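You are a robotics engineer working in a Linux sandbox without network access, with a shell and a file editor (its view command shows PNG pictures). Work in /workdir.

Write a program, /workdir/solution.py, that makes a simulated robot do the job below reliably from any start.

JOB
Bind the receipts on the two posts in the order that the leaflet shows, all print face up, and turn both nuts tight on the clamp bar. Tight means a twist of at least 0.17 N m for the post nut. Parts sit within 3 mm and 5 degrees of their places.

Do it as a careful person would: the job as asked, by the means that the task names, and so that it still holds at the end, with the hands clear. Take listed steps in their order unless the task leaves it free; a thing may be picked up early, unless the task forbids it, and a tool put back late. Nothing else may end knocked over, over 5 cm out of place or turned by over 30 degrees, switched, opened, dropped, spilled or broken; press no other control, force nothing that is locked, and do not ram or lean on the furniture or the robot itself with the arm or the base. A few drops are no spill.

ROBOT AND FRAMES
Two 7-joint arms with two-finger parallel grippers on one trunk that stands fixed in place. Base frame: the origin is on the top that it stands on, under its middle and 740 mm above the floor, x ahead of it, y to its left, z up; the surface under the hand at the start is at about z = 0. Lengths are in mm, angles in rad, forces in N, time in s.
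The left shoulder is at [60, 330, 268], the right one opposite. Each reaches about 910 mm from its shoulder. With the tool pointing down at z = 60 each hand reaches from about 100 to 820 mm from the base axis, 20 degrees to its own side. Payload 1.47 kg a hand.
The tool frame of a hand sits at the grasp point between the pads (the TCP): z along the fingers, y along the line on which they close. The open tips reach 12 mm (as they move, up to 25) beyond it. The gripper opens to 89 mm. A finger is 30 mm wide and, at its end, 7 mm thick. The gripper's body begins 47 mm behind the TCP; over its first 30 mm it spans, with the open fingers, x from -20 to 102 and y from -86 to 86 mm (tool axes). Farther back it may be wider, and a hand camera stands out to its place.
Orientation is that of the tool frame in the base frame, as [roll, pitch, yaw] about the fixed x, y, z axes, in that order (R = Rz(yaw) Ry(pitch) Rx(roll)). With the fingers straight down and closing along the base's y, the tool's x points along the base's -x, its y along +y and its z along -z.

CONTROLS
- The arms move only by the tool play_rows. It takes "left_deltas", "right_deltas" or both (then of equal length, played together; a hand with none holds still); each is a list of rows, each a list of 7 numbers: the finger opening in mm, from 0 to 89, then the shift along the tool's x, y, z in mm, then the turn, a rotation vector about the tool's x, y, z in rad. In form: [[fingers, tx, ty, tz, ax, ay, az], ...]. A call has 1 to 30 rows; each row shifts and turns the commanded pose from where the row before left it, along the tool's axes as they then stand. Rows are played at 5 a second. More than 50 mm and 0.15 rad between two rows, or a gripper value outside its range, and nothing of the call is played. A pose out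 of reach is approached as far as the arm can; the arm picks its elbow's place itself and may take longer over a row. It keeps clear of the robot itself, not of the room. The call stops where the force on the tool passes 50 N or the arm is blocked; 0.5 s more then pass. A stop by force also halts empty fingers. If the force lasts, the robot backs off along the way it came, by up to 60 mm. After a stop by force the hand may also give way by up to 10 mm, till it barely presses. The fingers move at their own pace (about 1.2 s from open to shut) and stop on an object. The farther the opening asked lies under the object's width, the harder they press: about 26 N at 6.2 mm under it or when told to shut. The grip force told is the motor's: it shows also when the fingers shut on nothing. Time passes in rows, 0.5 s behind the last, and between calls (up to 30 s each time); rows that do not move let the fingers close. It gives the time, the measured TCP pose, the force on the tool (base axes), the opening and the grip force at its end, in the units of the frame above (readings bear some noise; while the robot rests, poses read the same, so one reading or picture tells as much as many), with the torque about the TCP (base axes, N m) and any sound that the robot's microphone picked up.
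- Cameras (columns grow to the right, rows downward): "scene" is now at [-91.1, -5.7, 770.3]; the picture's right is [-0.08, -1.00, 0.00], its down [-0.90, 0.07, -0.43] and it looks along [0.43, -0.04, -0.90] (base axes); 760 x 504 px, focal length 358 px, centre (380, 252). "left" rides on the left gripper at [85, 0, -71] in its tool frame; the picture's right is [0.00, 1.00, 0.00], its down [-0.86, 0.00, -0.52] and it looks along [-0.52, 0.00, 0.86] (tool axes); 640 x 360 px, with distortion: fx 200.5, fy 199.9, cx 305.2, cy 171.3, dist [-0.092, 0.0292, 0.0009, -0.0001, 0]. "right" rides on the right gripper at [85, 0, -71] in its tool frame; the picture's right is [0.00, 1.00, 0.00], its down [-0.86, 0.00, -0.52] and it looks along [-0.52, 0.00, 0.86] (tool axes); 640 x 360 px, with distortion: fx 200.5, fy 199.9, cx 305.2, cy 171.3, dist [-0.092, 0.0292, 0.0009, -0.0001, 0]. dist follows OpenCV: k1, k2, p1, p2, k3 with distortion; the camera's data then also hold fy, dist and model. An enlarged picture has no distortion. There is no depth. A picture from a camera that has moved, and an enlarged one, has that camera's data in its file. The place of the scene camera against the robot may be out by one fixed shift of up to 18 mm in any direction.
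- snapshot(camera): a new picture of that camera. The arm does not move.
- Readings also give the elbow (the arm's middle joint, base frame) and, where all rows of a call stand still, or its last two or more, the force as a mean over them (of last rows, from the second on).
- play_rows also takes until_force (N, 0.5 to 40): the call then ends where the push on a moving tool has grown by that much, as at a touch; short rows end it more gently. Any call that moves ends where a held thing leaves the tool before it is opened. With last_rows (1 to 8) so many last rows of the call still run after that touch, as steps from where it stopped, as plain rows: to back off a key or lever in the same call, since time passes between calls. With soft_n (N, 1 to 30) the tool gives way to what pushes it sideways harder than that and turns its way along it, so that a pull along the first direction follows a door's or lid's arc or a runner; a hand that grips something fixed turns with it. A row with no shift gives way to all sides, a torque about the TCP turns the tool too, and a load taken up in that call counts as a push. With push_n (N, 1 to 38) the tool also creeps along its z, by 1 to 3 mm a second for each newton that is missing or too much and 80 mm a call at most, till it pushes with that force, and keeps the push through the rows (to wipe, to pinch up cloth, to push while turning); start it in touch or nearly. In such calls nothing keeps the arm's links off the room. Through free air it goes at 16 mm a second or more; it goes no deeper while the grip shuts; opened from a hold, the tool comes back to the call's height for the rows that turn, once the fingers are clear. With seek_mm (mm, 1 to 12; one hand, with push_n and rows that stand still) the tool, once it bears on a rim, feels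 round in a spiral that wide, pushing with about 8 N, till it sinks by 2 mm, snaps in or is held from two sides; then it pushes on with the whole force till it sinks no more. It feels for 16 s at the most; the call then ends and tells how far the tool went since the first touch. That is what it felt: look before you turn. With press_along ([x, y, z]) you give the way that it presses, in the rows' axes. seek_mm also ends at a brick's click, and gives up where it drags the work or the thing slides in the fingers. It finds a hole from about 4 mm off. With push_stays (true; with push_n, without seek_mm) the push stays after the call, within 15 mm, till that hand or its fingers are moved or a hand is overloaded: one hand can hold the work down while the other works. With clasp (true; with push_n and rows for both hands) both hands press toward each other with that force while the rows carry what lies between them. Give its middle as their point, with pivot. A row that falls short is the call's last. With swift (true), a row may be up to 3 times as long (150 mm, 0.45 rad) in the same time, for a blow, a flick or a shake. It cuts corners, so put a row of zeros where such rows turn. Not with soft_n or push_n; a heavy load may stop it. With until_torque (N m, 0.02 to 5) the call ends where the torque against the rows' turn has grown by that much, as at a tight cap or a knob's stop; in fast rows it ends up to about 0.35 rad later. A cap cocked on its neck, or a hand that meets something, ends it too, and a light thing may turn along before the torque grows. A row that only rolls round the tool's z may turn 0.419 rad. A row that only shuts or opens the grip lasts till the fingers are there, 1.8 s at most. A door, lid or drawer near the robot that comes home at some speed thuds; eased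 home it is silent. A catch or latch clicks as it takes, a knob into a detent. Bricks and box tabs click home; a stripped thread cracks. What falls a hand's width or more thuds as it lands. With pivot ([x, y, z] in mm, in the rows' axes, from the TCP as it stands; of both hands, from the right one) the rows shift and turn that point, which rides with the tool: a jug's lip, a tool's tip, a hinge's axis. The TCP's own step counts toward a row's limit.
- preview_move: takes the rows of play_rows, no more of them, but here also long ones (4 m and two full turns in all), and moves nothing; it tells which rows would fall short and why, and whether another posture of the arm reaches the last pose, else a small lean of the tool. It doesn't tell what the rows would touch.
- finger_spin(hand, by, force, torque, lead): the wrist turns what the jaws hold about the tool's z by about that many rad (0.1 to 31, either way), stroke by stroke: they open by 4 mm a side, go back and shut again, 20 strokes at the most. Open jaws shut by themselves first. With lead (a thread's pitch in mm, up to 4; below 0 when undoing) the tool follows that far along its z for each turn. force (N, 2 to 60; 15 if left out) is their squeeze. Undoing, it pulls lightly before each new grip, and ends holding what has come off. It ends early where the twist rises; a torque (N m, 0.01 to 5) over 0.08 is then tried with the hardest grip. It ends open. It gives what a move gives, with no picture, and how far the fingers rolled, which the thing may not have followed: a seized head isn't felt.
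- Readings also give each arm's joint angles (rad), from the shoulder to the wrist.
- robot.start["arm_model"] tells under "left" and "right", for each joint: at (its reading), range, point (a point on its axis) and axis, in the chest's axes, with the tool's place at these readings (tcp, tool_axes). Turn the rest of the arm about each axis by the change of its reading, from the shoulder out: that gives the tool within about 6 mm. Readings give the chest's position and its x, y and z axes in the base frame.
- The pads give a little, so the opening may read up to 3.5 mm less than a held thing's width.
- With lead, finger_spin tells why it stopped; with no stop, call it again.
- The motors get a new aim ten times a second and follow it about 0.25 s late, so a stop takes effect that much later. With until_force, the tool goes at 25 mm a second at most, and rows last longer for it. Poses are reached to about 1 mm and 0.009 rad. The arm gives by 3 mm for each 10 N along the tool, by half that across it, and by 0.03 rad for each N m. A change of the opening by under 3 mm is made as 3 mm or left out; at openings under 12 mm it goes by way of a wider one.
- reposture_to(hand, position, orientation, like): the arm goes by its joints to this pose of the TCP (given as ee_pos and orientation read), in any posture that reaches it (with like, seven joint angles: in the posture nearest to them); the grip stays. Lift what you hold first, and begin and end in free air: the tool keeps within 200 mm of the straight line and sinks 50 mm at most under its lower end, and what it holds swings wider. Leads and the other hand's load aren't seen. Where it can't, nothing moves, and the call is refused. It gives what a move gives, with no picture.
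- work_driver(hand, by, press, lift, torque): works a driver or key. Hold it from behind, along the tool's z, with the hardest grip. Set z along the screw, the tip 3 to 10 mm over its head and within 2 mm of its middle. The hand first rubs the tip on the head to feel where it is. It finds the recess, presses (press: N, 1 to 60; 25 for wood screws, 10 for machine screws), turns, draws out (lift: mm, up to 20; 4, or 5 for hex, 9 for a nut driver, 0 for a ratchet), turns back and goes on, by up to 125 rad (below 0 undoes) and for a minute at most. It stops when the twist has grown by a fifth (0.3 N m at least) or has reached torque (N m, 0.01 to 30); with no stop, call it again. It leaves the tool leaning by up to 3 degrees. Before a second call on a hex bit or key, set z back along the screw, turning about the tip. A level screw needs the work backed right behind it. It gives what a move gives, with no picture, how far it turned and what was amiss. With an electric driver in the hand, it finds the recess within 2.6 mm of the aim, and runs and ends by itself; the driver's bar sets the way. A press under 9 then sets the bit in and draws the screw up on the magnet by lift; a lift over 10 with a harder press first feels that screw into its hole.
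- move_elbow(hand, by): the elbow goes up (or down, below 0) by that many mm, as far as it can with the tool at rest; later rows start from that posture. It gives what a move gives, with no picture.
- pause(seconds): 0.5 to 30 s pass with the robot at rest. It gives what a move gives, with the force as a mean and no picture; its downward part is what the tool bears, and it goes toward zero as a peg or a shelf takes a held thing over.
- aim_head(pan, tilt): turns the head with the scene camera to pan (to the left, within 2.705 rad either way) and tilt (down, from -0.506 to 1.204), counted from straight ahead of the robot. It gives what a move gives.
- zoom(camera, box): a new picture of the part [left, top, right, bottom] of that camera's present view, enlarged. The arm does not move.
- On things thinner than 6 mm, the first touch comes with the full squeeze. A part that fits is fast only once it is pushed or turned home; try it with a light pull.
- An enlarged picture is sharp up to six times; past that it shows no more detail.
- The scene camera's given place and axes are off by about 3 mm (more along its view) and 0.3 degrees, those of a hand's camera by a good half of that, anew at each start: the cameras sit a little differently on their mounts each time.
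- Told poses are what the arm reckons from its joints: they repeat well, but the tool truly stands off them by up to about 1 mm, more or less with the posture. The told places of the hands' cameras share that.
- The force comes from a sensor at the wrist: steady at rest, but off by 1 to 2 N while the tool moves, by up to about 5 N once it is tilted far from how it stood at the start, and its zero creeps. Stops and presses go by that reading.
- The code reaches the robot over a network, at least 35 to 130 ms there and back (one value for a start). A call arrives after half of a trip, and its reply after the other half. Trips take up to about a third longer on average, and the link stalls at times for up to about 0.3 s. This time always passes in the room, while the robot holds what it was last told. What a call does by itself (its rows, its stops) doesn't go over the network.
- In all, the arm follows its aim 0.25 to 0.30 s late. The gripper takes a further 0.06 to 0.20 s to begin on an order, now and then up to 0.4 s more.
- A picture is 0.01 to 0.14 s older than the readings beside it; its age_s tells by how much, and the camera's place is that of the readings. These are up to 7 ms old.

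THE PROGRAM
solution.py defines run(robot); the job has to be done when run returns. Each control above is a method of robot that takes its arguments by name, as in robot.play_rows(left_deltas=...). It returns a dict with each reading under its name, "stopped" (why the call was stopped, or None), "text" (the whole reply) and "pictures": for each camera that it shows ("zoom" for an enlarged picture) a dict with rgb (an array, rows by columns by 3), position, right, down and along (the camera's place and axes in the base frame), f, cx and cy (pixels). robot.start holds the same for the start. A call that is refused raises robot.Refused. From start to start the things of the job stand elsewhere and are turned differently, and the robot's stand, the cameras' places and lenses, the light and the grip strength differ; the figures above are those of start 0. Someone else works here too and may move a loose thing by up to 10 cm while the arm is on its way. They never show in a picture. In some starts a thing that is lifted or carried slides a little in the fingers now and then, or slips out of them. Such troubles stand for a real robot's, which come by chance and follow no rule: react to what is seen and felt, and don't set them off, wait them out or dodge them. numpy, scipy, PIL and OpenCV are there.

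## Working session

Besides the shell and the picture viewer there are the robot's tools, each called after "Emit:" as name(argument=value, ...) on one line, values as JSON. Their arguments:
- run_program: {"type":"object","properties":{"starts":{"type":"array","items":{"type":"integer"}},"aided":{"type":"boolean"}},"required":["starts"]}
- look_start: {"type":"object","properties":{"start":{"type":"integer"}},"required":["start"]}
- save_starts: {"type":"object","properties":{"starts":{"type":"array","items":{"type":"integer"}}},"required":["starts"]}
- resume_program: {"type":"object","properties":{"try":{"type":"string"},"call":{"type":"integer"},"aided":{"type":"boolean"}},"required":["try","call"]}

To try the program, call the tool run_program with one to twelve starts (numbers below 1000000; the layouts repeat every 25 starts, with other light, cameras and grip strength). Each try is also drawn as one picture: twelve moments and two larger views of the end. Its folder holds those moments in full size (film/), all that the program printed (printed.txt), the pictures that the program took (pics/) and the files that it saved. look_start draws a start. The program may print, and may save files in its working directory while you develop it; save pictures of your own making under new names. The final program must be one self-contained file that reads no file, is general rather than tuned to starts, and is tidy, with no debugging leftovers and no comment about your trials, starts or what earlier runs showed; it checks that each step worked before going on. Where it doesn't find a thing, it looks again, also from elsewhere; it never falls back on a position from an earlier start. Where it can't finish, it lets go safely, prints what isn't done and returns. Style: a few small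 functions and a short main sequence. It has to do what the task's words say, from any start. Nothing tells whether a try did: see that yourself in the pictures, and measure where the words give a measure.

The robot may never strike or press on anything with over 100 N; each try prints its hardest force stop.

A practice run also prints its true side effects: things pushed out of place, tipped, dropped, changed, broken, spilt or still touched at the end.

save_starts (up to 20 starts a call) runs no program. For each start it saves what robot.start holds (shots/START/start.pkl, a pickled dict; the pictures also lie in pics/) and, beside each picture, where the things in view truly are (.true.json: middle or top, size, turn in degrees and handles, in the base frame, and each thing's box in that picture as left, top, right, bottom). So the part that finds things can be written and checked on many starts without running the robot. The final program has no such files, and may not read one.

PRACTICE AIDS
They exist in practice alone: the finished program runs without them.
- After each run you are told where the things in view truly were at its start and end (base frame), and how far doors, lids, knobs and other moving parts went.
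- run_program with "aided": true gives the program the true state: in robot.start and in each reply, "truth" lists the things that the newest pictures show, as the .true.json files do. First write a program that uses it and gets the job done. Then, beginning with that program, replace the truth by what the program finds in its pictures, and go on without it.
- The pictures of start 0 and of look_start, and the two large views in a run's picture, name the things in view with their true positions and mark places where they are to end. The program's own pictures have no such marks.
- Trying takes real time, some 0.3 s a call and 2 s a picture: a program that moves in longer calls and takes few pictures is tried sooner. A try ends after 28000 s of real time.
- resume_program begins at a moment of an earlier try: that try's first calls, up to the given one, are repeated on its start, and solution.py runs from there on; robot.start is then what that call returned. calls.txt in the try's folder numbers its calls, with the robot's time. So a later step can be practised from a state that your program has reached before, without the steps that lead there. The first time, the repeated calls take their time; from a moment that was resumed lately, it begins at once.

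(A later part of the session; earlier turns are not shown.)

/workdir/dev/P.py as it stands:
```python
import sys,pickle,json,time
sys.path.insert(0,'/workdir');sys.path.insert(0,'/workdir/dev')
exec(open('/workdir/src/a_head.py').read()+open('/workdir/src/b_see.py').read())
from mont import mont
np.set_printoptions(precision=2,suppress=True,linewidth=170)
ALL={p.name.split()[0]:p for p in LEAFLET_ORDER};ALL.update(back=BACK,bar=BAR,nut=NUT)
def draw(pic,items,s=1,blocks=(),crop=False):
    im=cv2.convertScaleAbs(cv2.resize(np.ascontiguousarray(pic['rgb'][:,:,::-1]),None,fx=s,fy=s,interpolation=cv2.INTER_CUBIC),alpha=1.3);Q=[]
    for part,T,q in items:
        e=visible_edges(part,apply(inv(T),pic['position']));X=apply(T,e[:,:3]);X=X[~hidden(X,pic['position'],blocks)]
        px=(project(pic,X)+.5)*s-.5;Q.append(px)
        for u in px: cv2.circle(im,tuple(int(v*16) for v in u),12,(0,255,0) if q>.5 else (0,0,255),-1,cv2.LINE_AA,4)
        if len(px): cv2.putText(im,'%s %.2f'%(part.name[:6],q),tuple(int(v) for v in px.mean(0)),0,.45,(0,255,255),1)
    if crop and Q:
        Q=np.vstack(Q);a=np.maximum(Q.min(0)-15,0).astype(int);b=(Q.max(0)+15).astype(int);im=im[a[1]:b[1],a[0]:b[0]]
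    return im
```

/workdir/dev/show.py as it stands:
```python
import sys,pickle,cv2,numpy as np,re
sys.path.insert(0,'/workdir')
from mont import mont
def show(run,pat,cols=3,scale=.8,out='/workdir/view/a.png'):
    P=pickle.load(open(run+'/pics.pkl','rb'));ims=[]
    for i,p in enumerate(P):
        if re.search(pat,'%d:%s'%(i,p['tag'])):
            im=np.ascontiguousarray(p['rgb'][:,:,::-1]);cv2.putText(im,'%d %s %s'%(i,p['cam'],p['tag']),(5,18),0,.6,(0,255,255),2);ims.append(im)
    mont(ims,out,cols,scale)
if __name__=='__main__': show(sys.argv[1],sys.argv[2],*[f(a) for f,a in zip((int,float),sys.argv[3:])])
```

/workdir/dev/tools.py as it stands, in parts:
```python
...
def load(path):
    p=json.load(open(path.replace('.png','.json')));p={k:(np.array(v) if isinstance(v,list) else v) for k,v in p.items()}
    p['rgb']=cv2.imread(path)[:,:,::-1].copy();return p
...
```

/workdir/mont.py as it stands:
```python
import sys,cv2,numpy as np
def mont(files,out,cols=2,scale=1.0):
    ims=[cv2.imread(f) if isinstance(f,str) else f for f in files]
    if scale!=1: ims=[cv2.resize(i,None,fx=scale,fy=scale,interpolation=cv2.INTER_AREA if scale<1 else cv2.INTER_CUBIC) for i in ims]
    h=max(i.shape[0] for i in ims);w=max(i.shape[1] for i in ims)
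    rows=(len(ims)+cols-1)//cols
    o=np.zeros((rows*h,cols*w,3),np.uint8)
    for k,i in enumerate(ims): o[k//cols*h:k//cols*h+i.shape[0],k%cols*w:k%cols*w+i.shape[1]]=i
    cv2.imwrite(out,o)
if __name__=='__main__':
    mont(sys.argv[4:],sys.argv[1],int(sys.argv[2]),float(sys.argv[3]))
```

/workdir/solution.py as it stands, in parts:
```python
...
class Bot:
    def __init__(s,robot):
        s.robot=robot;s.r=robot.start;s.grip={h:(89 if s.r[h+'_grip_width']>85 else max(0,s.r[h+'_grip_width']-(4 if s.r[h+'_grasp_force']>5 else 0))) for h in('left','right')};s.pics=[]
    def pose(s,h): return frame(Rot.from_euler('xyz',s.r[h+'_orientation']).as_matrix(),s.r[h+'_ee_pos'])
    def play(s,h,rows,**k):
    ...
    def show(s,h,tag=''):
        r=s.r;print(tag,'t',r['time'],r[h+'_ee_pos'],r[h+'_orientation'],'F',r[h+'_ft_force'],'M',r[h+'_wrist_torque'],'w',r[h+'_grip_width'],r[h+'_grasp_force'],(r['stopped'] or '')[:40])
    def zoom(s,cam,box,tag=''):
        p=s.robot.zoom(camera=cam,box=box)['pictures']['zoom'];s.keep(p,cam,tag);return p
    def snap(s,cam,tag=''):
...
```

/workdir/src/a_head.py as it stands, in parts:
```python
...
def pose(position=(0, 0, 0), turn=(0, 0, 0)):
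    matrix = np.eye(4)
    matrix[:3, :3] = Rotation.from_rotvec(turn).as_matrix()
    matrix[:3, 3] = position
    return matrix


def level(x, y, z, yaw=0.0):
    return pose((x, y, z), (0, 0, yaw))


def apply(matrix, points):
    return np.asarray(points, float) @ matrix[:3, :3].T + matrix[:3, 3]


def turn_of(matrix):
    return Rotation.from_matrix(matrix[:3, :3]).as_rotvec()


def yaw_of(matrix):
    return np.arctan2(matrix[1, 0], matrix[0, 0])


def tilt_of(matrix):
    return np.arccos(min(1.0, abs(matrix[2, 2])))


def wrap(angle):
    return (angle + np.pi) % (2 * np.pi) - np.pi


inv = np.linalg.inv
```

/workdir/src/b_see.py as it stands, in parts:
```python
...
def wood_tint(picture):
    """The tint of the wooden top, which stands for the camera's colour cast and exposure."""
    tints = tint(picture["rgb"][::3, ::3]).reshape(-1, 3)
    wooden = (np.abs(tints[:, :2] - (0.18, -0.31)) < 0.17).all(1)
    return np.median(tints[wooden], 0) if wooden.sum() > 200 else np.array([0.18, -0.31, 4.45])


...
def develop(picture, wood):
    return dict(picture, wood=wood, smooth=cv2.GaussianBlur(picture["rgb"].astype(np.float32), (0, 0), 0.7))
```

```bash
cd /workdir && python dev/show.py runs/007_start0 '^(0|1|2|3|4|5|6|7|8|9|10|11):' 3 0.8 && ls runs/00*/pics | head -80; cat runs/007_start0/solution.py | tail -50
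```

```text
runs/003_start0/pics:
000_left.json
000_left.png
000_right.json
000_right.png
000_scene.json
000_scene.png
001_zoom.json
001_zoom.png

runs/004_start0/pics:
000_left.json
000_left.png
000_right.json
000_right.png
000_scene.json
000_scene.png
001_zoom.json
001_zoom.png
002_zoom.json
002_zoom.png
003_zoom.json
003_zoom.png
004_zoom.json
004_zoom.png
005_zoom.json
005_zoom.png
006_zoom.json
006_zoom.png
007_zoom.json
007_zoom.png
008_zoom.json
008_zoom.png
009_zoom.json
009_zoom.png
010_zoom.json
010_zoom.png
011_zoom.json
011_zoom.png
012_zoom.json
012_zoom.png
013_zoom.json
013_zoom.png
014_right.json
014_right.png

runs/005_start0/pics:
000_left.json
000_left.png
000_right.json
000_right.png
000_scene.json
000_scene.png
018_right.json
018_right.png
026_right.json
026_right.png
031_right.json
031_right.png
043_right.json
043_right.png
060_left.json
060_left.png
061_zoom.json
061_zoom.png
064_zoom.json
064_zoom.png
065_scene.json
065_scene.png

runs/006_start0/pics:
000_left.json
000_left.png
000_right.json
000_right.png
000_scene.json
000_scene.png
028_scene.json
028_scene.png
029_left.json
def yaw_of(T): return np.arctan2(T[1,0],T[0,0])
def wrap(a): return (a+np.pi)%(2*np.pi)-np.pi
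SIDE={'left':1,'right':-1}
def azim(h,p): return np.arctan2(p[1]-330*SIDE[h],p[0]-60)
def leg(h,A,B):
    a,b=A[:3,3],B[:3,3]
    ya=azim(h,a)+wrap(yaw_of(A)-azim(h,a));yb=azim(h,b)+wrap(yaw_of(B)-azim(h,b))
    return [down(*(a+(b-a)*t),ya+(yb-ya)*t) for t in(1/3,2/3)]+[B]
def fly(b,h,B):
    b.play(h,rows_path(b.pose(h),leg(h,b.pose(h),B),b.grip[h]))
    if 'out of reach' in b.r['text']: print([l for l in b.r['text'].split('\n') if 'reach' in l])
def settle(b,h,T):
    for i in range(3):
        if np.abs(b.pose(h)[:3,3]-T[:3,3]).max()<.6: break
        b.move(h,T)
def home(b,h,flipped=False):
    s=SIDE[h];T=down(200,520*s,300,0 if not flipped else np.pi)
    b.r=b.robot.reposture_to(hand=h,position=list(T[:3,3]),orientation=list(Rot.from_matrix(T[:3,:3]).as_euler('xyz')),like=[-.3,-.96,-.39,2.5,-.32,1.56,-.53] if not flipped else [-0.21,-0.38,-0.52,2.15,2.95,-1.32,-0.65])
    print('home',h,b.r['time'],b.r[h+'_joint angles'],b.r['stopped'])
def run(robot):
    b=Bot(robot);T=robot.start['truth']
    home(b,'left');home(b,'right')
    def at(t,dx=0,dy=0):
        a=np.radians(t['yaw']);return np.array(t['centre'][:2])+[dx*np.cos(a)-dy*np.sin(a),dx*np.sin(a)+dy*np.cos(a)],a
    bc,ba=at(T[0],-6);top=6
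    try:
      for k,h,w,th,tip in[(1,'left',55,12,2),(2,'right',55,2,6),(3,'left',55,12,2),(4,'right',55,2,6),(5,'left',55,12,2),(6,'left',55,2,6),(7,'right',55,12,2),(8,'right',55,2,6),(9,'right',57,3,3),(10,'right',18,9,1.5)]:
        other='left' if h=='right' else 'right'
        if abs(b.pose(other)[1,3])<500: fly(b,other,down(250,520*SIDE[other],300,0))
        c,a=at(T[k],-7 if th==2 else 0)
        tc=at(T[0],-6,15.5 if w==18 else 0)[0]
        flip=min((0,np.pi),key=lambda f:max(abs(wrap(a+f-azim(h,c))),abs(wrap(ba+f-azim(h,bc)))))
        z0=T[k]['centre'][2]-th/2 if th!=3 else 9.5
        if th==2:z0=12
        if th>3:z0=0
        zg=tip+reach(w)
        b.grip[h]=w+12
        fly(b,h,down(*c,160,a+flip));b.move(h,down(*c,zg+60,a+flip));b.zoom(h,[130,45,480,245],'hover%d'%k)
        b.move(h,down(*c,zg+6,a+flip),step=25);b.move(h,down(*c,zg,a+flip),until_force=6);b.show(h,'down%d'%k)
        b.jaw(h,w-7);b.show(h,' grip')
        b.move(h,down(*c,160,a+flip),step=25);b.zoom(h,[145,95,465,285],'held%d'%k)
        below=reach(w)-(tip-z0)*-1 if False else zg-z0
        fly(b,h,down(*tc,160,ba+flip))
        P=down(*tc,87+4+below,ba+flip);b.move(h,P);settle(b,h,P);b.snap(h,'over%d'%k);b.zoom(h,[145,95,465,285],'over%d'%k);b.show(h,' over')
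        b.move(h,down(*tc,top+below-3,ba+flip),step=4,until_force=6);b.show(h,' placed')
        z=b.pose(h)[2,3]-below;print('   bottom at',round(z,1),'expected',top)
        b.jaw(h,w+8);b.zoom(h,[145,95,465,285],'rel%d'%k);b.move(h,down(*tc,170,ba+flip));b.zoom(h,[130,45,480,245],'after%d'%k)
        top+=th
        if z>80: break
    finally: b.save()
```

View /workdir/view/a.png

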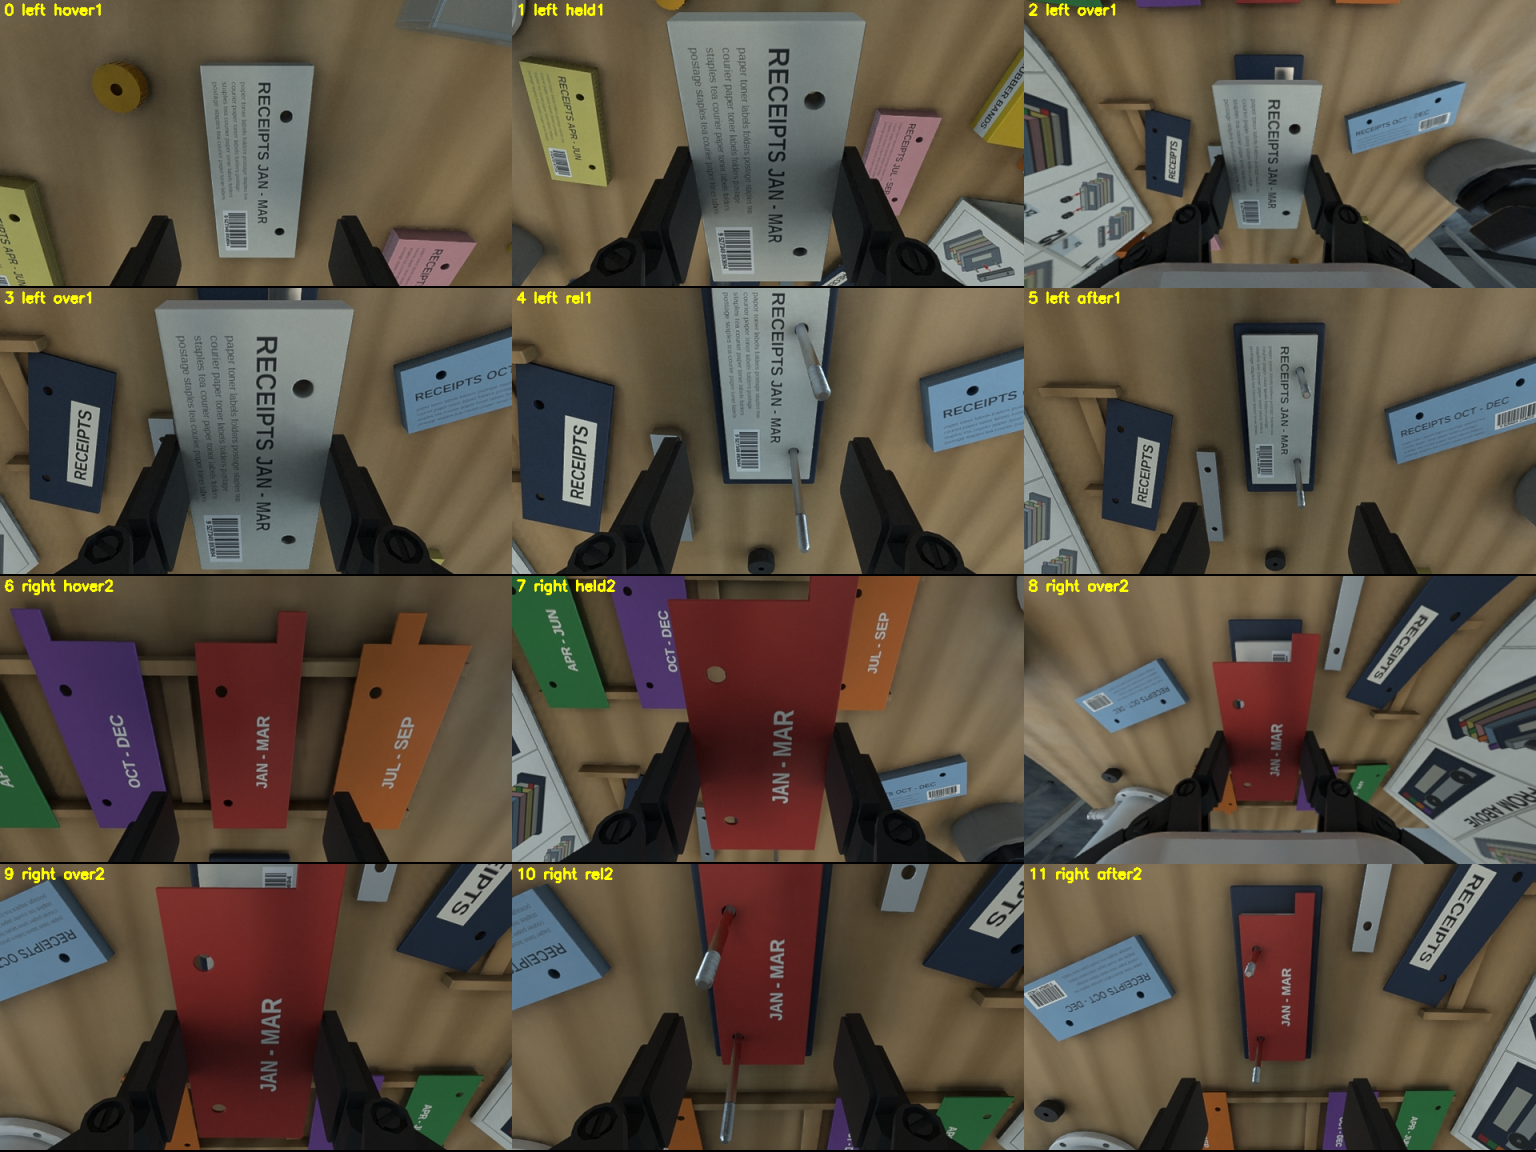

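```bash
cd /workdir && cat > dev/lay.py <<'E'
import json,numpy as np,cv2,sys
sys.path.insert(0,'/workdir')
from mont import mont
L=json.load(open('/workdir/dev/layouts.json'))
print(type(L),str(L[0] if isinstance(L,list) else L['0'])[:600])
E
python dev/lay.py; cat runs/007_start0/pics/006_zoom.json; echo; cat runs/007_start0/pics/000_left.json; python - <<'E'
import json
for s in range(25):
    t=json.load(open(f'/workdir/shots/{s}/pics/000_scene.true.json'))['things']
    c=[x for x in t if x['name']=='binder cover'];r=[x for x in t if x['name']=='cover rest'];b=[x for x in t if x['name']=='binder back'];l=[x for x in t if x['name']=='leaflet']
    print(s,[(x['centre'],x['yaw'],x['tilt'],x['foot_top_z']) for x in c],[(x['centre'][:2],x['yaw']) for x in r],[(x['centre'][:2],x['yaw']) for x in b],[(x['centre'][:2],x['yaw']) for x in l])
E
```

```text
<class 'list'> [['binder back', [305.0, -68.0, 44.0], 91.0], ['receipt wad', [306.0, 291.0, 6.0], -82.0], ['tab divider', [309.0, -259.0, 13.0], -88.0], ['receipt wad', [133.0, 201.0, 6.0], -93.0], ['tab divider', [479.0, -254.0, 13.0], -88.0], ['receipt wad', [443.0, 196.0, 6.0], -85.0], ['tab divider', [224.0, -261.0, 13.0], -88.0], ['receipt wad', [140.0, -77.0, 6.0], -158.0], ['tab divider', [394.0, -256.0, 13.0], -88.0], ['binder cover', [449.0, -15.0, 11.0], -107.0], ['clamp bar', [377.0, 24.0, 5.0], -91.0], ['post nut', [40.0, -223.0, 8.0], 110.0], ['post nut', [308.0, 115.0, 8.0], 137.0]]
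{"position": [293.8, 374.5, 154.1], "right": [0.9906, 0.1363, -0.0033], "down": [0.1185, -0.849, 0.5149], "along": [0.0673, -0.5105, -0.8573], "f": 333.4, "cx": 320.2, "cy": 227.5, "age_s": 0.019}
{"position": [284.1, 127.7, 382.2], "right": [0.0009, 1.0, -0.0003], "down": [0.8555, -0.0007, 0.5178], "along": [0.5178, -0.0007, -0.8555], "f": 200.5, "cx": 305.2, "cy": 171.3, "fy": 199.9, "dist": [-0.092, 0.0292, 0.0009, -0.0001, 0], "model": "radial", "age_s": 0.03}0 [([449.0, -15.0, 11.0], -107.0, 7, [0.0, 21.0])] [([475.0, -40.0], -90.0)] [([305.0, -68.0], 91.0)] [([632.0, -50.0], -92.0)]
1 [([370.0, 40.0, 14.0], -19.0, 0, [12.0, 15.0])] [([475.0, -90.0], -90.0)] [([351.0, -122.0], -85.0)] [([627.0, -107.0], -90.0)]
2 [([303.0, 16.0, 14.0], -82.0, 0, [12.0, 15.0])] [([475.0, -140.0], -90.0)] [([305.0, -153.0], -82.0)] []
3 [([275.0, -328.0, 15.0], 165.0, 0, [14.0, 17.0])] [([475.0, -40.0], -90.0)] [([69.0, -188.0], 94.0)] [([631.0, -23.0], -89.0)]
4 [([403.0, 182.0, 9.0], 35.0, 6, [0.0, 18.0])] [([475.0, -40.0], -90.0)] [([307.0, -63.0], -93.0)] [([629.0, -40.0], -90.0)]
5 [([464.0, -278.0, 13.0], 89.0, 10, [0.0, 26.0])] [([475.0, -140.0], -90.0)] [([304.0, -145.0], -90.0)] [([623.0, -155.0], -90.0)]
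6 [([250.0, -290.0, 15.0], -85.0, 0, [14.0, 17.0])] [([475.0, -40.0], -90.0)] [([302.0, -19.0], 94.0)] [([625.0, -51.0], -91.0)]
7 [([387.0, 194.0, 14.0], 109.0, 0, [12.0, 15.0])] [] [([241.0, -26.0], 76.0)] []
8 [([385.0, -98.0, 14.0], 78.0, 1, [12.0, 17.0])] [([425.0, 10.0], -90.0)] [([240.0, -14.0], 38.0)] [([582.0, -2.0], -92.0)]
9 [([277.0, 236.0, 14.0], 61.0, 0, [12.0, 15.0])] [([475.0, -40.0], -90.0)] [([290.0, -52.0], -91.0)] [([629.0, -40.0], -90.0)]
10 [([432.0, -26.0, 12.0], 45.0, 2, [9.0, 16.0])] [([475.0, -40.0], -90.0)] [([259.0, -60.0], 65.0)] [([625.0, -36.0], -91.0)]
11 [([353.0, 118.0, 14.0], -58.0, 0, [12.0, 15.0])] [([475.0, -40.0], -90.0)] [([292.0, -57.0], -91.0)] [([629.0, -40.0], -90.0)]
12 [([161.0, -476.0, 15.0], -26.0, 0, [14.0, 17.0])] [] [([317.0, -342.0], -85.0)] []
13 [([203.0, -202.0, 15.0], -79.0, 0, [14.0, 17.0])] [([425.0, 10.0], -90.0)] [([306.0, 44.0], 84.0)] [([581.0, -4.0], -91.0)]
14 [([262.0, 2.0, 14.0], 47.0, 0, [12.0, 15.0])] [] [([234.0, -293.0], 168.0)] []
15 [([256.0, 191.0, 14.0], 68.0, 0, [12.0, 15.0])] [([475.0, -40.0], -90.0)] [([323.0, -72.0], -88.0)] [([635.0, -34.0], -91.0)]
16 [([426.0, -260.0, 15.0], -167.0, 0, [14.0, 17.0])] [([425.0, 10.0], -90.0)] [([305.0, 31.0], 83.0)] [([579.0, 10.0], -90.0)]
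17 [([379.0, -184.0, 15.0], -109.0, 0, [14.0, 17.0])] [([425.0, 10.0], -90.0)] [([194.0, -17.0], -34.0)] [([579.0, 27.0], -88.0)]
18 [([479.0, -325.0, 11.0], 96.0, 15, [0.0, 22.0])] [([475.0, -40.0], -90.0)] [([325.0, -52.0], 138.0)] [([629.0, -29.0], -89.0)]
19 [([427.0, -293.0, 15.0], -16.0, 0, [14.0, 17.0])] [([475.0, -90.0], -90.0)] [([274.0, -62.0], -64.0)] [([629.0, -73.0], -90.0)]
20 [([433.0, 166.0, 14.0], -75.0, 0, [12.0, 15.0])] [([475.0, -90.0], -90.0)] [([336.0, -80.0], -101.0)] [([627.0, -131.0], -89.0)]
21 [([272.0, -569.0, 15.0], 155.0, 0, [14.0, 17.0])] [] [([216.0, -320.0], -68.0)] []
22 [([325.0, -291.0, 15.0], -145.0, 0, [14.0, 17.0])] [([425.0, 10.0], -90.0)] [([295.0, 33.0], 101.0)] [([584.0, 22.0], -90.0)]
23 [([149.0, -32.0, 14.0], -154.0, 0, [12.0, 15.0])] [([475.0, -40.0], -90.0)] [([325.0, -19.0], -88.0)] [([629.0, -40.0], -90.0)]
24 [([376.0, -453.0, 15.0], -139.0, 0, [14.0, 17.0])] [] [([334.0, -267.0], 0.0)] []
```

```bash
cd /workdir && cat > /tmp/f.py <<'E'
import sys;sys.path.insert(0,'/workdir/dev')
from P import *
from tools import *
P=pickle.load(open('runs/007_start0/pics.pkl','rb'))
ims=[]
for s in (0,1,2,3,4,5):
  for h in('left','right'):
    p=load(f'shots/{s}/pics/000_{h}.png');im=p['rgb'][150:300,180:430,::-1]
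    ims.append(cv2.convertScaleAbs(cv2.resize(im,None,fx=2,fy=2,interpolation=cv2.INTER_CUBIC),alpha=1.8))
mont(ims,'view/a.png',3,1)
E
python /tmp/f.py
```

```text
(no output)
```

View /workdir/view/a.png

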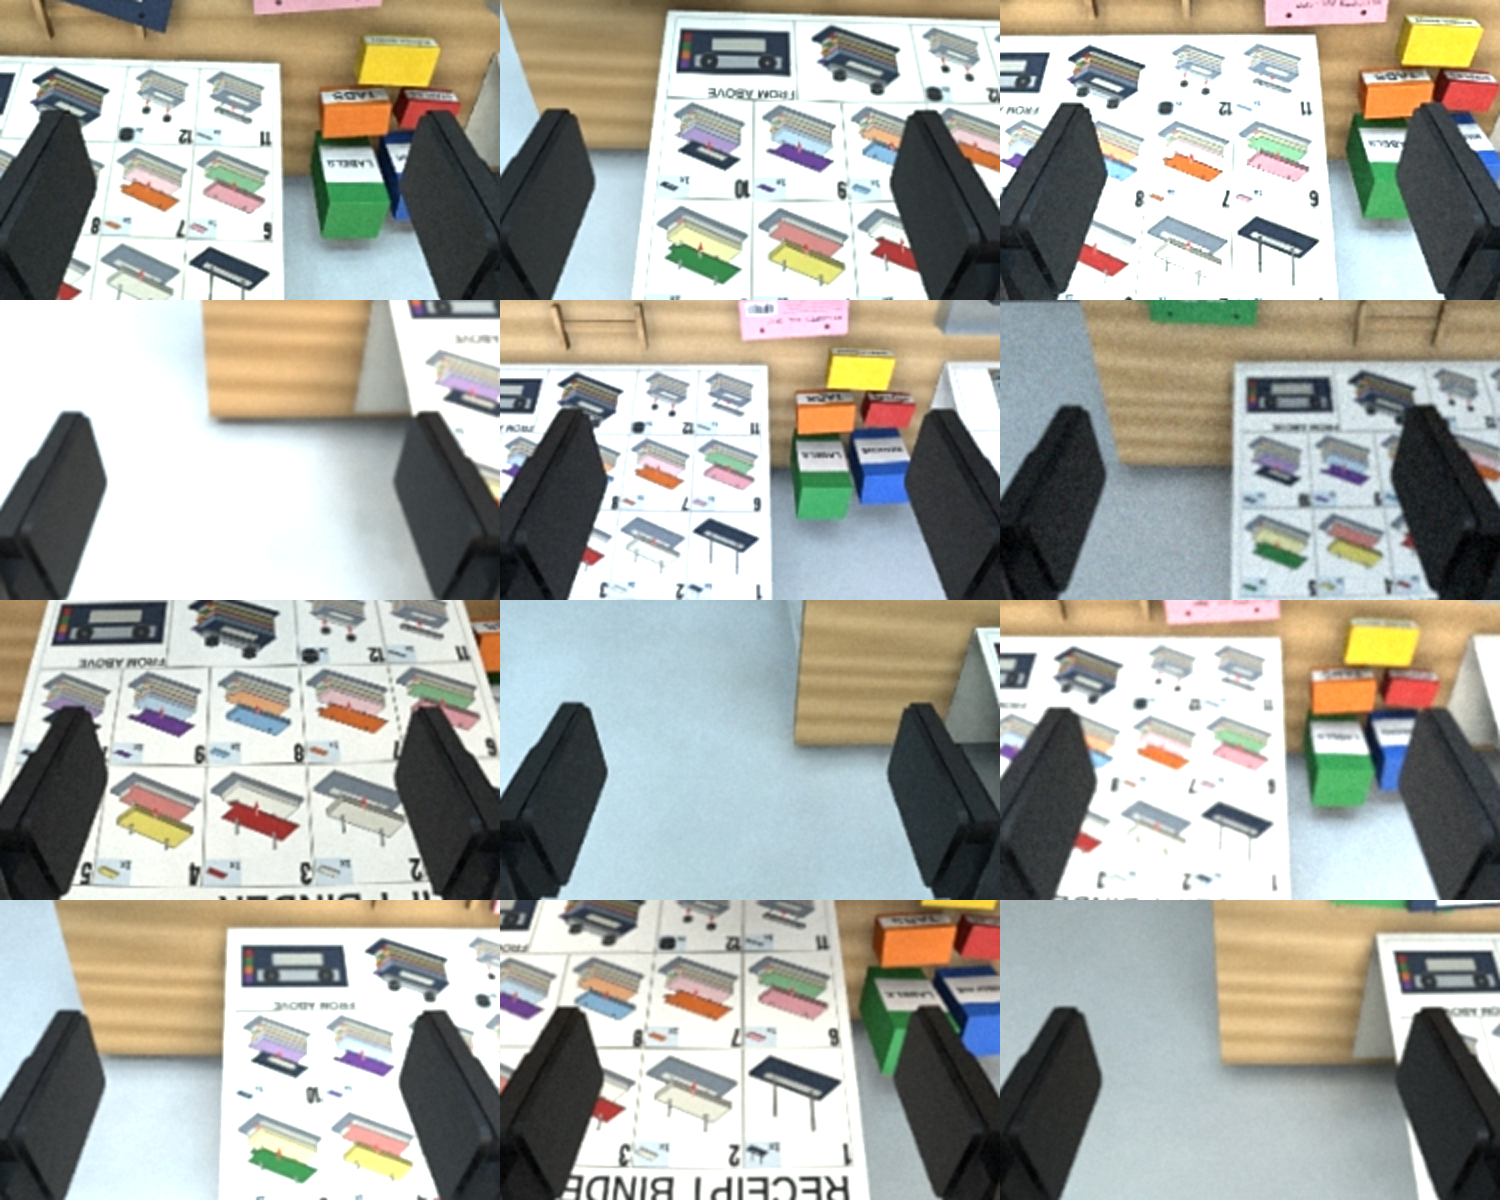

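```bash
cd /workdir && cat > src/c_move.py <<'E'


# ---------------------------------------------------------------- moving

DOWN = pose(turn=(np.pi, 0, 0))     # turns a level frame into a tool frame with the fingers down
PARKED = [-0.3, -0.96, -0.39, 2.5, -0.32, 1.56, -0.53]
TRAVEL = 150                        # height of the TCP at which a held part clears the posts and the cartons


class Setback(Exception):
    """A step did not work out; it may when it is begun anew."""


def fingertip(opening):
    """How far the fingertips reach beyond the TCP."""
    return np.interp(opening, [0, 25, 40, 55, 62, 70, 89], [24.8, 25.2, 24, 22, 20.7, 18.7, 12.2])


def raised(place, by):
    return level(0, 0, by) @ place


def at_height(place, z):
    return raised(place, z - place[2, 3])


def rows_along(start, goals, opening, step, turn_step):
    rows = []
    for goal in goals:
        shift, turn = goal[:3, 3] - start[:3, 3], turn_of(inv(start) @ goal)
        count = int(max(np.linalg.norm(shift) / step, np.linalg.norm(turn) / turn_step)) + 1
        for i in range(count):
            axes = (start @ pose(turn=turn * i / count))[:3, :3]
            rows.append([float(value) for value in (opening, *shift @ axes / count, *turn / count)])
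        start = goal
    return rows


class Arm:
    """One arm with its camera. tool is its measured pose, aim the commanded one, from which the rows go on."""

    def __init__(self, robot, name):
        self.robot, self.name, self.side = robot, name, 1 if name == "left" else -1
        self.base = np.array([60, 330 * self.side])
        self.opening, self.parked, self.camera_shift = 89, False, np.zeros(3)
        self.read(robot.start)
        self.aim = self.tool
        self.lens, self.lens_tool = robot.start["pictures"][name], self.tool
        self.wood = wood_tint(self.lens)

    def read(self, reply):
        turn = Rotation.from_euler("xyz", reply[self.name + "_orientation"]).as_rotvec()
        self.tool = pose(reply[self.name + "_ee_pos"], turn)
        self.width, self.joints = reply[self.name + "_grip_width"], reply[self.name + "_joint angles"]
        self.reply = reply

    def move(self, *goals, step=45, **limits):
        """Moves straight from goal to goal. Tells whether it got to the last."""
        rows = rows_along(self.aim, goals, self.opening, step, 0.14) + [[self.opening] + [0] * 6]
        self.parked = False
        for first in range(0, len(rows), 30):
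            self.read(self.robot.play_rows(**{self.name + "_deltas": rows[first:first + 30]}, **limits))
            if self.reply["stopped"] or "out of reach" in self.reply["text"]:
                note("stop", self.reply["stopped"] or self.reply["text"][:300], self.tool[:3, 3], self.reply[self.name + "_ft_force"], self.reply[self.name + "_wrist_torque"])  #D
                self.aim = self.tool
                return False
        self.aim = goals[-1]
        return True

    def grip(self, opening):
        self.opening = float(opening)
        self.read(self.robot.play_rows(**{self.name + "_deltas": [[self.opening] + [0] * 6]}))

    def reposture(self, goal, like=None):
        angles = Rotation.from_matrix(goal[:3, :3]).as_euler("xyz")
        self.read(self.robot.reposture_to(hand=self.name, position=goal[:3, 3].tolist(), orientation=angles.tolist(),
                                          like=like or self.joints))
        self.aim = goal

    def park(self):
        if not self.parked:
            goal = level(200, 520 * self.side, 300) @ DOWN
            self.move(at_height(self.aim, max(self.aim[2, 3], TRAVEL)))
            self.move(*self.route(self.aim, goal))
            self.reposture(goal, PARKED)
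            self.parked = True

    def bearing(self, place):
        x, y = place[:2, 3] - self.base
        return np.arctan2(y, x)

    def twist(self, place):
        """How far the wrist is wound at this tool pose."""
        return wrap(yaw_of(place) - self.bearing(place))

    def route(self, start, goal):
        """Waypoints that keep off the arm's own base and turn the wrist the way it is free to."""
        yaws = [self.bearing(end) + self.twist(end) for end in (start, goal)]
        leans = [turn_of(level(0, 0, 0, -yaw) @ end @ DOWN) for yaw, end in zip(yaws, (start, goal))]
        nearest = min(300, *(np.linalg.norm(end[:2, 3] - self.base) + 40 for end in (start, goal)))
        points = []
        for share in (0.25, 0.5, 0.75):
            position, yaw, lean = (a + (b - a) * share for a, b in ((start[:3, 3], goal[:3, 3]), yaws, leans))
            out = position[:2] - self.base
            out *= max(1, nearest / np.linalg.norm(out))
            points.append(level(*(self.base + out), position[2], yaw) @ pose(turn=lean) @ DOWN)
        return points + [goal]

    def reaches(self, path):
        rows = rows_along(self.aim, path, self.opening, 1000, 4)
        try:
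            return "every row is in reach" in self.robot.preview_move(**{self.name + "_deltas": rows})["text"]
        except self.robot.Refused:
            return False

    def travel(self, goal):
        if not self.move(*self.route(self.aim, goal)):
            raise Setback("the %s hand was stopped on its way" % self.name)

    def look(self, points):
        """An enlarged picture of the space round these points."""
        rays = apply(self.lens_tool @ inv(self.tool), points) - self.lens["position"]
        flat = np.c_[rays @ self.lens["right"], rays @ self.lens["down"]]
        flat /= np.maximum(rays @ self.lens["along"], 20)[:, None]
        square = np.minimum((flat ** 2).sum(1, keepdims=True), 3)
        pixels = flat * (1 + self.lens["dist"][0] * square + self.lens["dist"][1] * square ** 2) * self.lens["f"]
        pixels += self.lens["cx"], self.lens["cy"]
        size = np.array(self.lens["rgb"].shape[1::-1])
        box = np.r_[np.clip(pixels.min(0) - 8, 0, size - 60), np.clip(pixels.max(0) + 8, 60, size)]
        picture = self.robot.zoom(camera=self.name, box=box.astype(int).tolist())["pictures"]["zoom"]
        position = picture["position"] + self.tool[:3, :3] @ self.camera_shift
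        return develop(dict(picture, position=position), self.wood)

    def blocks(self):
        """The gripper, as boxes that hide things from its camera."""
        half, tip = self.width / 2, fingertip(self.width)
        boxes = [((-45, -65, -200), (45, 65, -46))]
        for side in (-1, 1):
            for x, outer, low in ((16, half + 12, tip + 1), (19, half + 44, tip - 36)):
                boxes.append(((-x, min(side * half, side * outer), -50), (x, max(side * half, side * outer), low)))
        return [(self.tool, low, high) for low, high in boxes]
E
cat > src/z_debug.py <<'E'


import pickle, time
np.set_printoptions(precision=2, suppress=True, linewidth=200)
LOG, CALLS = [], [0, 0.0]


def show(place):
    return "[%.1f %.1f %.1f y%.1f t%.1f]" % (*place[:3, 3], np.degrees(yaw_of(place)), np.degrees(tilt_of(place)))


def note(*items):
    print("%5.0f" % CALLS[1], *[show(i) if getattr(i, "shape", 0) == (4, 4) else "%.2f" % i if isinstance(i, float) else i for i in items])


def keep(tag, picture, **more):
    LOG.append(dict(tag=tag, t=CALLS[1], picture={k: v for k, v in picture.items() if k != "smooth"}, **more))
    return len(LOG) - 1


class Spy:
    def __init__(self, robot):
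        self.robot = robot

    def __getattr__(self, name):
        thing = getattr(self.robot, name)
        if name in ("start", "Refused"):
            return thing

        def call(**arguments):
            reply = thing(**arguments)
            CALLS[0] += 1
            CALLS[1] = reply.get("time", CALLS[1])
            return reply
        return call


plain_run = run


def run(robot):
    began = time.process_time()
    try:
        plain_run(Spy(robot))
    finally:
        pickle.dump(LOG, open("log.pkl", "wb"))
        print("end: robot time %.0f, calls %d, cpu %.0f" % (CALLS[1], CALLS[0], time.process_time() - began))
E
cat > build.py <<'E'
import sys,re
"""build.py [final | extra.py]"""
arg=sys.argv[1:] 
text=''.join(open('/workdir/src/'+f).read() for f in('a_head.py','b_see.py','c_move.py','d_job.py'))
if arg==['final']:
    text=''.join(l for l in text.splitlines(True) if not l.rstrip().endswith('#D'))
else:
    text+=''.join('\n\n'+open(a).read() for a in arg)+open('/workdir/src/z_debug.py').read()
compile(text,'solution.py','exec')
open('/workdir/solution.py','w').write(text);print(len(text.splitlines()),'lines')
E
sed -n 1,200p runs/010_start0/solution.py | tail -40; cat runs/007_start0/printed.txt | head -40
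```

```text
LIKE={'N':([.2,-.7,0,2.55,0,1.25,0],0),'A':([-1.3,.3,1.7,2.4,2.5,-.9,0.6],np.pi),'B':([1.7,.3,-1.7,2.4,-2.5,-.9,-.6],np.pi)}
def polar(h,A,B,mid,bulge,lean):
    o=np.array([60,330*SIDE[h]]);v=[]
    for T,l in((A,0),(B,lean)):
        az=azim(h,T[:3,3]);v.append(np.array([np.linalg.norm(T[:2,3]-o),az,T[2,3],mid+wrap(yaw_of(T)-az-mid),l]))
    out=[]
    for t in np.arange(1,6)/6:
        r,az,z,y,l=v[0]+(v[1]-v[0])*t;r+=bulge*np.sin(np.pi*t)
        out.append(down(o[0]+r*np.cos(az),o[1]+r*np.sin(az),z,az+y)@frame(Rot.from_rotvec([0,l,0]).as_matrix(),[0,0,0]))
    return out+[B]
def run(robot):
    b=Bot(robot);home(b,'left');home(b,'right');res={};why=collections.Counter()
    hard=[(0,11),(1,6),(2,6),(3,6),(5,6),(7,3),(7,6),(7,11),(9,6),(10,11),(12,11),(16,12),(19,11),(20,12),(21,3),(23,7),(23,12),(3,0),(21,0)]
    for post in 'NAB':
      for h in('right','left'):
        s=SIDE[h];like,mid=LIKE[post];T=down(350,270*s,230,-.2*s+mid)
        b.r=robot.reposture_to(hand=h,position=list(T[:3,3]),orientation=list(Rot.from_matrix(T[:3,:3]).as_euler('xyz')),like=like)
        A=b.pose(h)
        def ok(path,g):
            t=robot.preview_move(**{h+'_deltas':rows_path(A,path,g,4000,4)})['text']
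            if 'short' in t: why[re.search(r'\(row \d+: (.*?); short',t).group(1)]+=1
            return 'short' not in t
        for li,k in hard:
            name,c,a=L[li][k];a=np.radians(a);c=np.array([*c[:2],4.]);u=np.array([np.cos(a),np.sin(a),0])
            if 'div' in name:c-=7*u;c[2]=8
            if k==0: c=max((c+x*u+15.5*np.array([-u[1],u[0],0]) for x in(-46,34)),key=lambda p:np.hypot(p[0]-60,p[1]+330));c[2]=65
            r=np.linalg.norm(c[:2]-[60,330*s])
            if r>760 or (post!='N' and r>300): continue
            found=[]
            for lean in(0,.25,.45,.65):
                for j,yaw in enumerate([a,a+np.pi] if 0<k<11 else azim(h,c)+np.arange(8)*np.pi/4):
                    for off in((0,-25,-45) if 0<k<11 else(0,)):
                        G=down(*c,yaw)@frame(Rot.from_rotvec([0,lean,0]).as_matrix(),[off,0,0])@frame(np.eye(3),[0,0,-23])
                        H=G@frame(np.eye(3),[0,0,-110])
                        if ok(polar(h,A,H,mid,0,lean)+[G,H],65 if 0<k<11 else 35): found.append('%.2f/%d/%d'%(lean,j,off))
                if found: break
            res.setdefault((li,k),[]).append(h[0]+post+':'+(' '.join(found) or '-'))
        home(b,h)
    for k,v in res.items(): print(k,L[k[0]][k[1]][1][:2],' | '.join(v))
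    print(why)
home left 3.0 [-0.318, -0.958, -0.389, 2.503, -0.312, 1.559, -0.543] None
home right 5.9 [-0.302, -0.965, -0.394, 2.503, -0.321, 1.564, -0.531] None
down1 t 12.7 [306.3, 290.9, 25.2] [3.138, 0.0, 1.717] F [-0.4, 0.0, 0.1] M [0.0, -0.04, -0.01] w 66.8 0.0 
 grip t 14.6 [306.3, 290.8, 25.3] [3.138, 0.0, 1.716] F [-0.7, -0.5, 1.6] M [0.08, -0.11, 0.03] w 54.8 24.8 
 over t 23.7 [305.7, -74.4, 115.4] [3.14, -0.004, -1.557] F [-0.1, 0.2, -1.0] M [-0.03, -0.02, -0.01] w 54.8 25.6 
 placed t 25.9 [305.7, -74.7, 94.8] [3.138, 0.003, -1.55] F [-1.5, -0.3, 0.9] M [-0.08, 0.01, -0.04] w 54.8 25.3 stopped in row 8 (left hand): the force 
   bottom at 70.8 expected 6
down2 t 38.1 [309.0, -251.9, 28.7] [-3.138, 0.003, -1.536] F [0.0, 0.1, 0.0] M [-0.01, -0.01, 0.01] w 66.8 0.1 
 grip t 40.1 [309.0, -251.8, 28.9] [-3.138, 0.003, -1.536] F [0.0, 0.0, 0.3] M [-0.01, 0.01, 0.01] w 54.8 25.6 
 over t 48.6 [305.0, -73.9, 107.2] [3.141, -0.002, 1.59] F [0.0, 0.0, -0.1] M [0.02, -0.01, 0.01] w 54.8 25.2 
 placed t 50.8 [305.6, -73.4, 85.8] [3.141, -0.002, 1.59] F [-0.3, 0.5, 0.2] M [-0.02, -0.03, 0.0] w 54.8 25.4 stopped in row 8 (right hand): the force
   bottom at 69.8 expected 18
["left hand out of reach, approached as far as the arm can: row 7 (row 7: the arm would meet the robot's body; short by 4.0 mm and 0.017 rad)"]
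down3 t 62.6 [182.2, 337.3, 220.2] [-3.14, 0.0, 0.868] F [0.0, -0.1, -0.2] M [0.01, 0.0, -0.01] w 67.2 0.1 
 grip t 63.8 [182.2, 337.4, 220.1] [-3.14, 0.0, 0.868] F [-0.1, -0.1, -0.3] M [0.0, -0.01, 0.0] w 48.0 0.2 
 over t 71.0 [305.4, -74.2, 115.2] [3.136, -0.002, -1.551] F [0.1, -0.1, 0.0] M [0.01, 0.02, 0.0] w 48.0 0.1 
 placed t 75.8 [305.6, -74.8, 46.3] [-3.14, -0.002, -1.553] F [-0.1, 0.0, 1.2] M [0.0, 0.06, -0.01] w 48.4 0.3 stopped in row 19 (left hand): the force
   bottom at 22.3 expected 20
down4 t 90.0 [479.3, -247.4, 28.0] [-3.136, 0.0, -1.536] F [-0.3, 0.0, 0.0] M [0.0, -0.04, 0.01] w 66.8 0.1 
 grip t 92.0 [479.4, -247.4, 28.1] [-3.136, -0.002, -1.536] F [-0.2, -0.1, 0.4] M [0.03, -0.04, 0.01] w 54.8 25.6 
 over t 102.1 [305.3, -73.9, 107.5] [-3.141, 0.004, 1.592] F [-0.2, -0.1, -0.1] M [0.03, -0.04, 0.0] w 54.8 25.3 
 placed t 103.3 [305.5, -73.6, 103.6] [3.141, 0.002, 1.59] F [-0.3, 1.1, 0.3] M [0.02, -0.04, -0.01] w 54.8 25.1 stopped in row 3 (right hand): the force
   bottom at 87.6 expected 32
```

```bash
cd /workdir && echo "" > src/d_job.py && cat > dev/x_collect.py <<'E'
def run(robot):
    arms = [Arm(robot, "right"), Arm(robot, "left")]
    T = robot.start["truth"]
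    tips = [(x, y, z) for x in (-16, 16) for y in (-60, 60) for z in (-10, 16)]
    def shot(arm, tag, pts, **k):
        keep(tag, arm.look(pts), tool=arm.tool, width=arm.width, hand=arm.name, blocks=arm.blocks(), **k)
    for arm in arms:
        shot(arm, "fingers", apply(arm.tool, tips))
    for arm in arms:
        arm.reposture(level(200, 520 * arm.side, 300) @ DOWN, PARKED); arm.parked = True
        shot(arm, "fingers", apply(arm.tool, tips))
    for pan, box in ((-0.9, [130, 60, 630, 392]), (0.6, [130, 60, 630, 392]), (-0.15, [110, 90, 650, 448])):
        robot.aim_head(pan=pan, tilt=1.15)
        r = robot.zoom(camera="scene", box=box)
        keep("scene", r["pictures"]["zoom"], pan=pan)
        T = T + [t for t in r.get("truth", []) if t["centre"] not in [u["centre"] for u in T]]
    def hover(arm, t, turn, z):
        P = level(*t["centre"], np.radians(t["yaw"]))
        for flip in sorted((0, np.pi), key=lambda f: abs(arm.twist(P @ level(0, 0, 0, f + turn)))):
            H = at_height(P @ level(0, 0, 0, flip + turn), z) @ DOWN
            if abs(arm.twist(H)) < 2.8 and arm.reaches(arm.route(arm.aim, H)):
                arm.travel(H)
                shot(arm, t["name"], apply(P, [(x, y, 0) for x in (-100, 100) for y in (-100, 100)]), truth=t)
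                return True
    for arm in arms:
        back = [t for t in T if t["name"] == "binder back"][0]
        for turn in (0, 1.57):
            hover(arm, back, turn, 150)
        for t in T:
            if (t["centre"][1] > 100) == (arm.side > 0) and t["name"] in ("binder cover", "clamp bar", "post nut", "receipt wad", "tab divider"):
                hover(arm, t, 0, 140)
        arm.park()
        note(arm.name, arm.joints)
E
python build.py dev/x_collect.py
```

```text
492 lines
```

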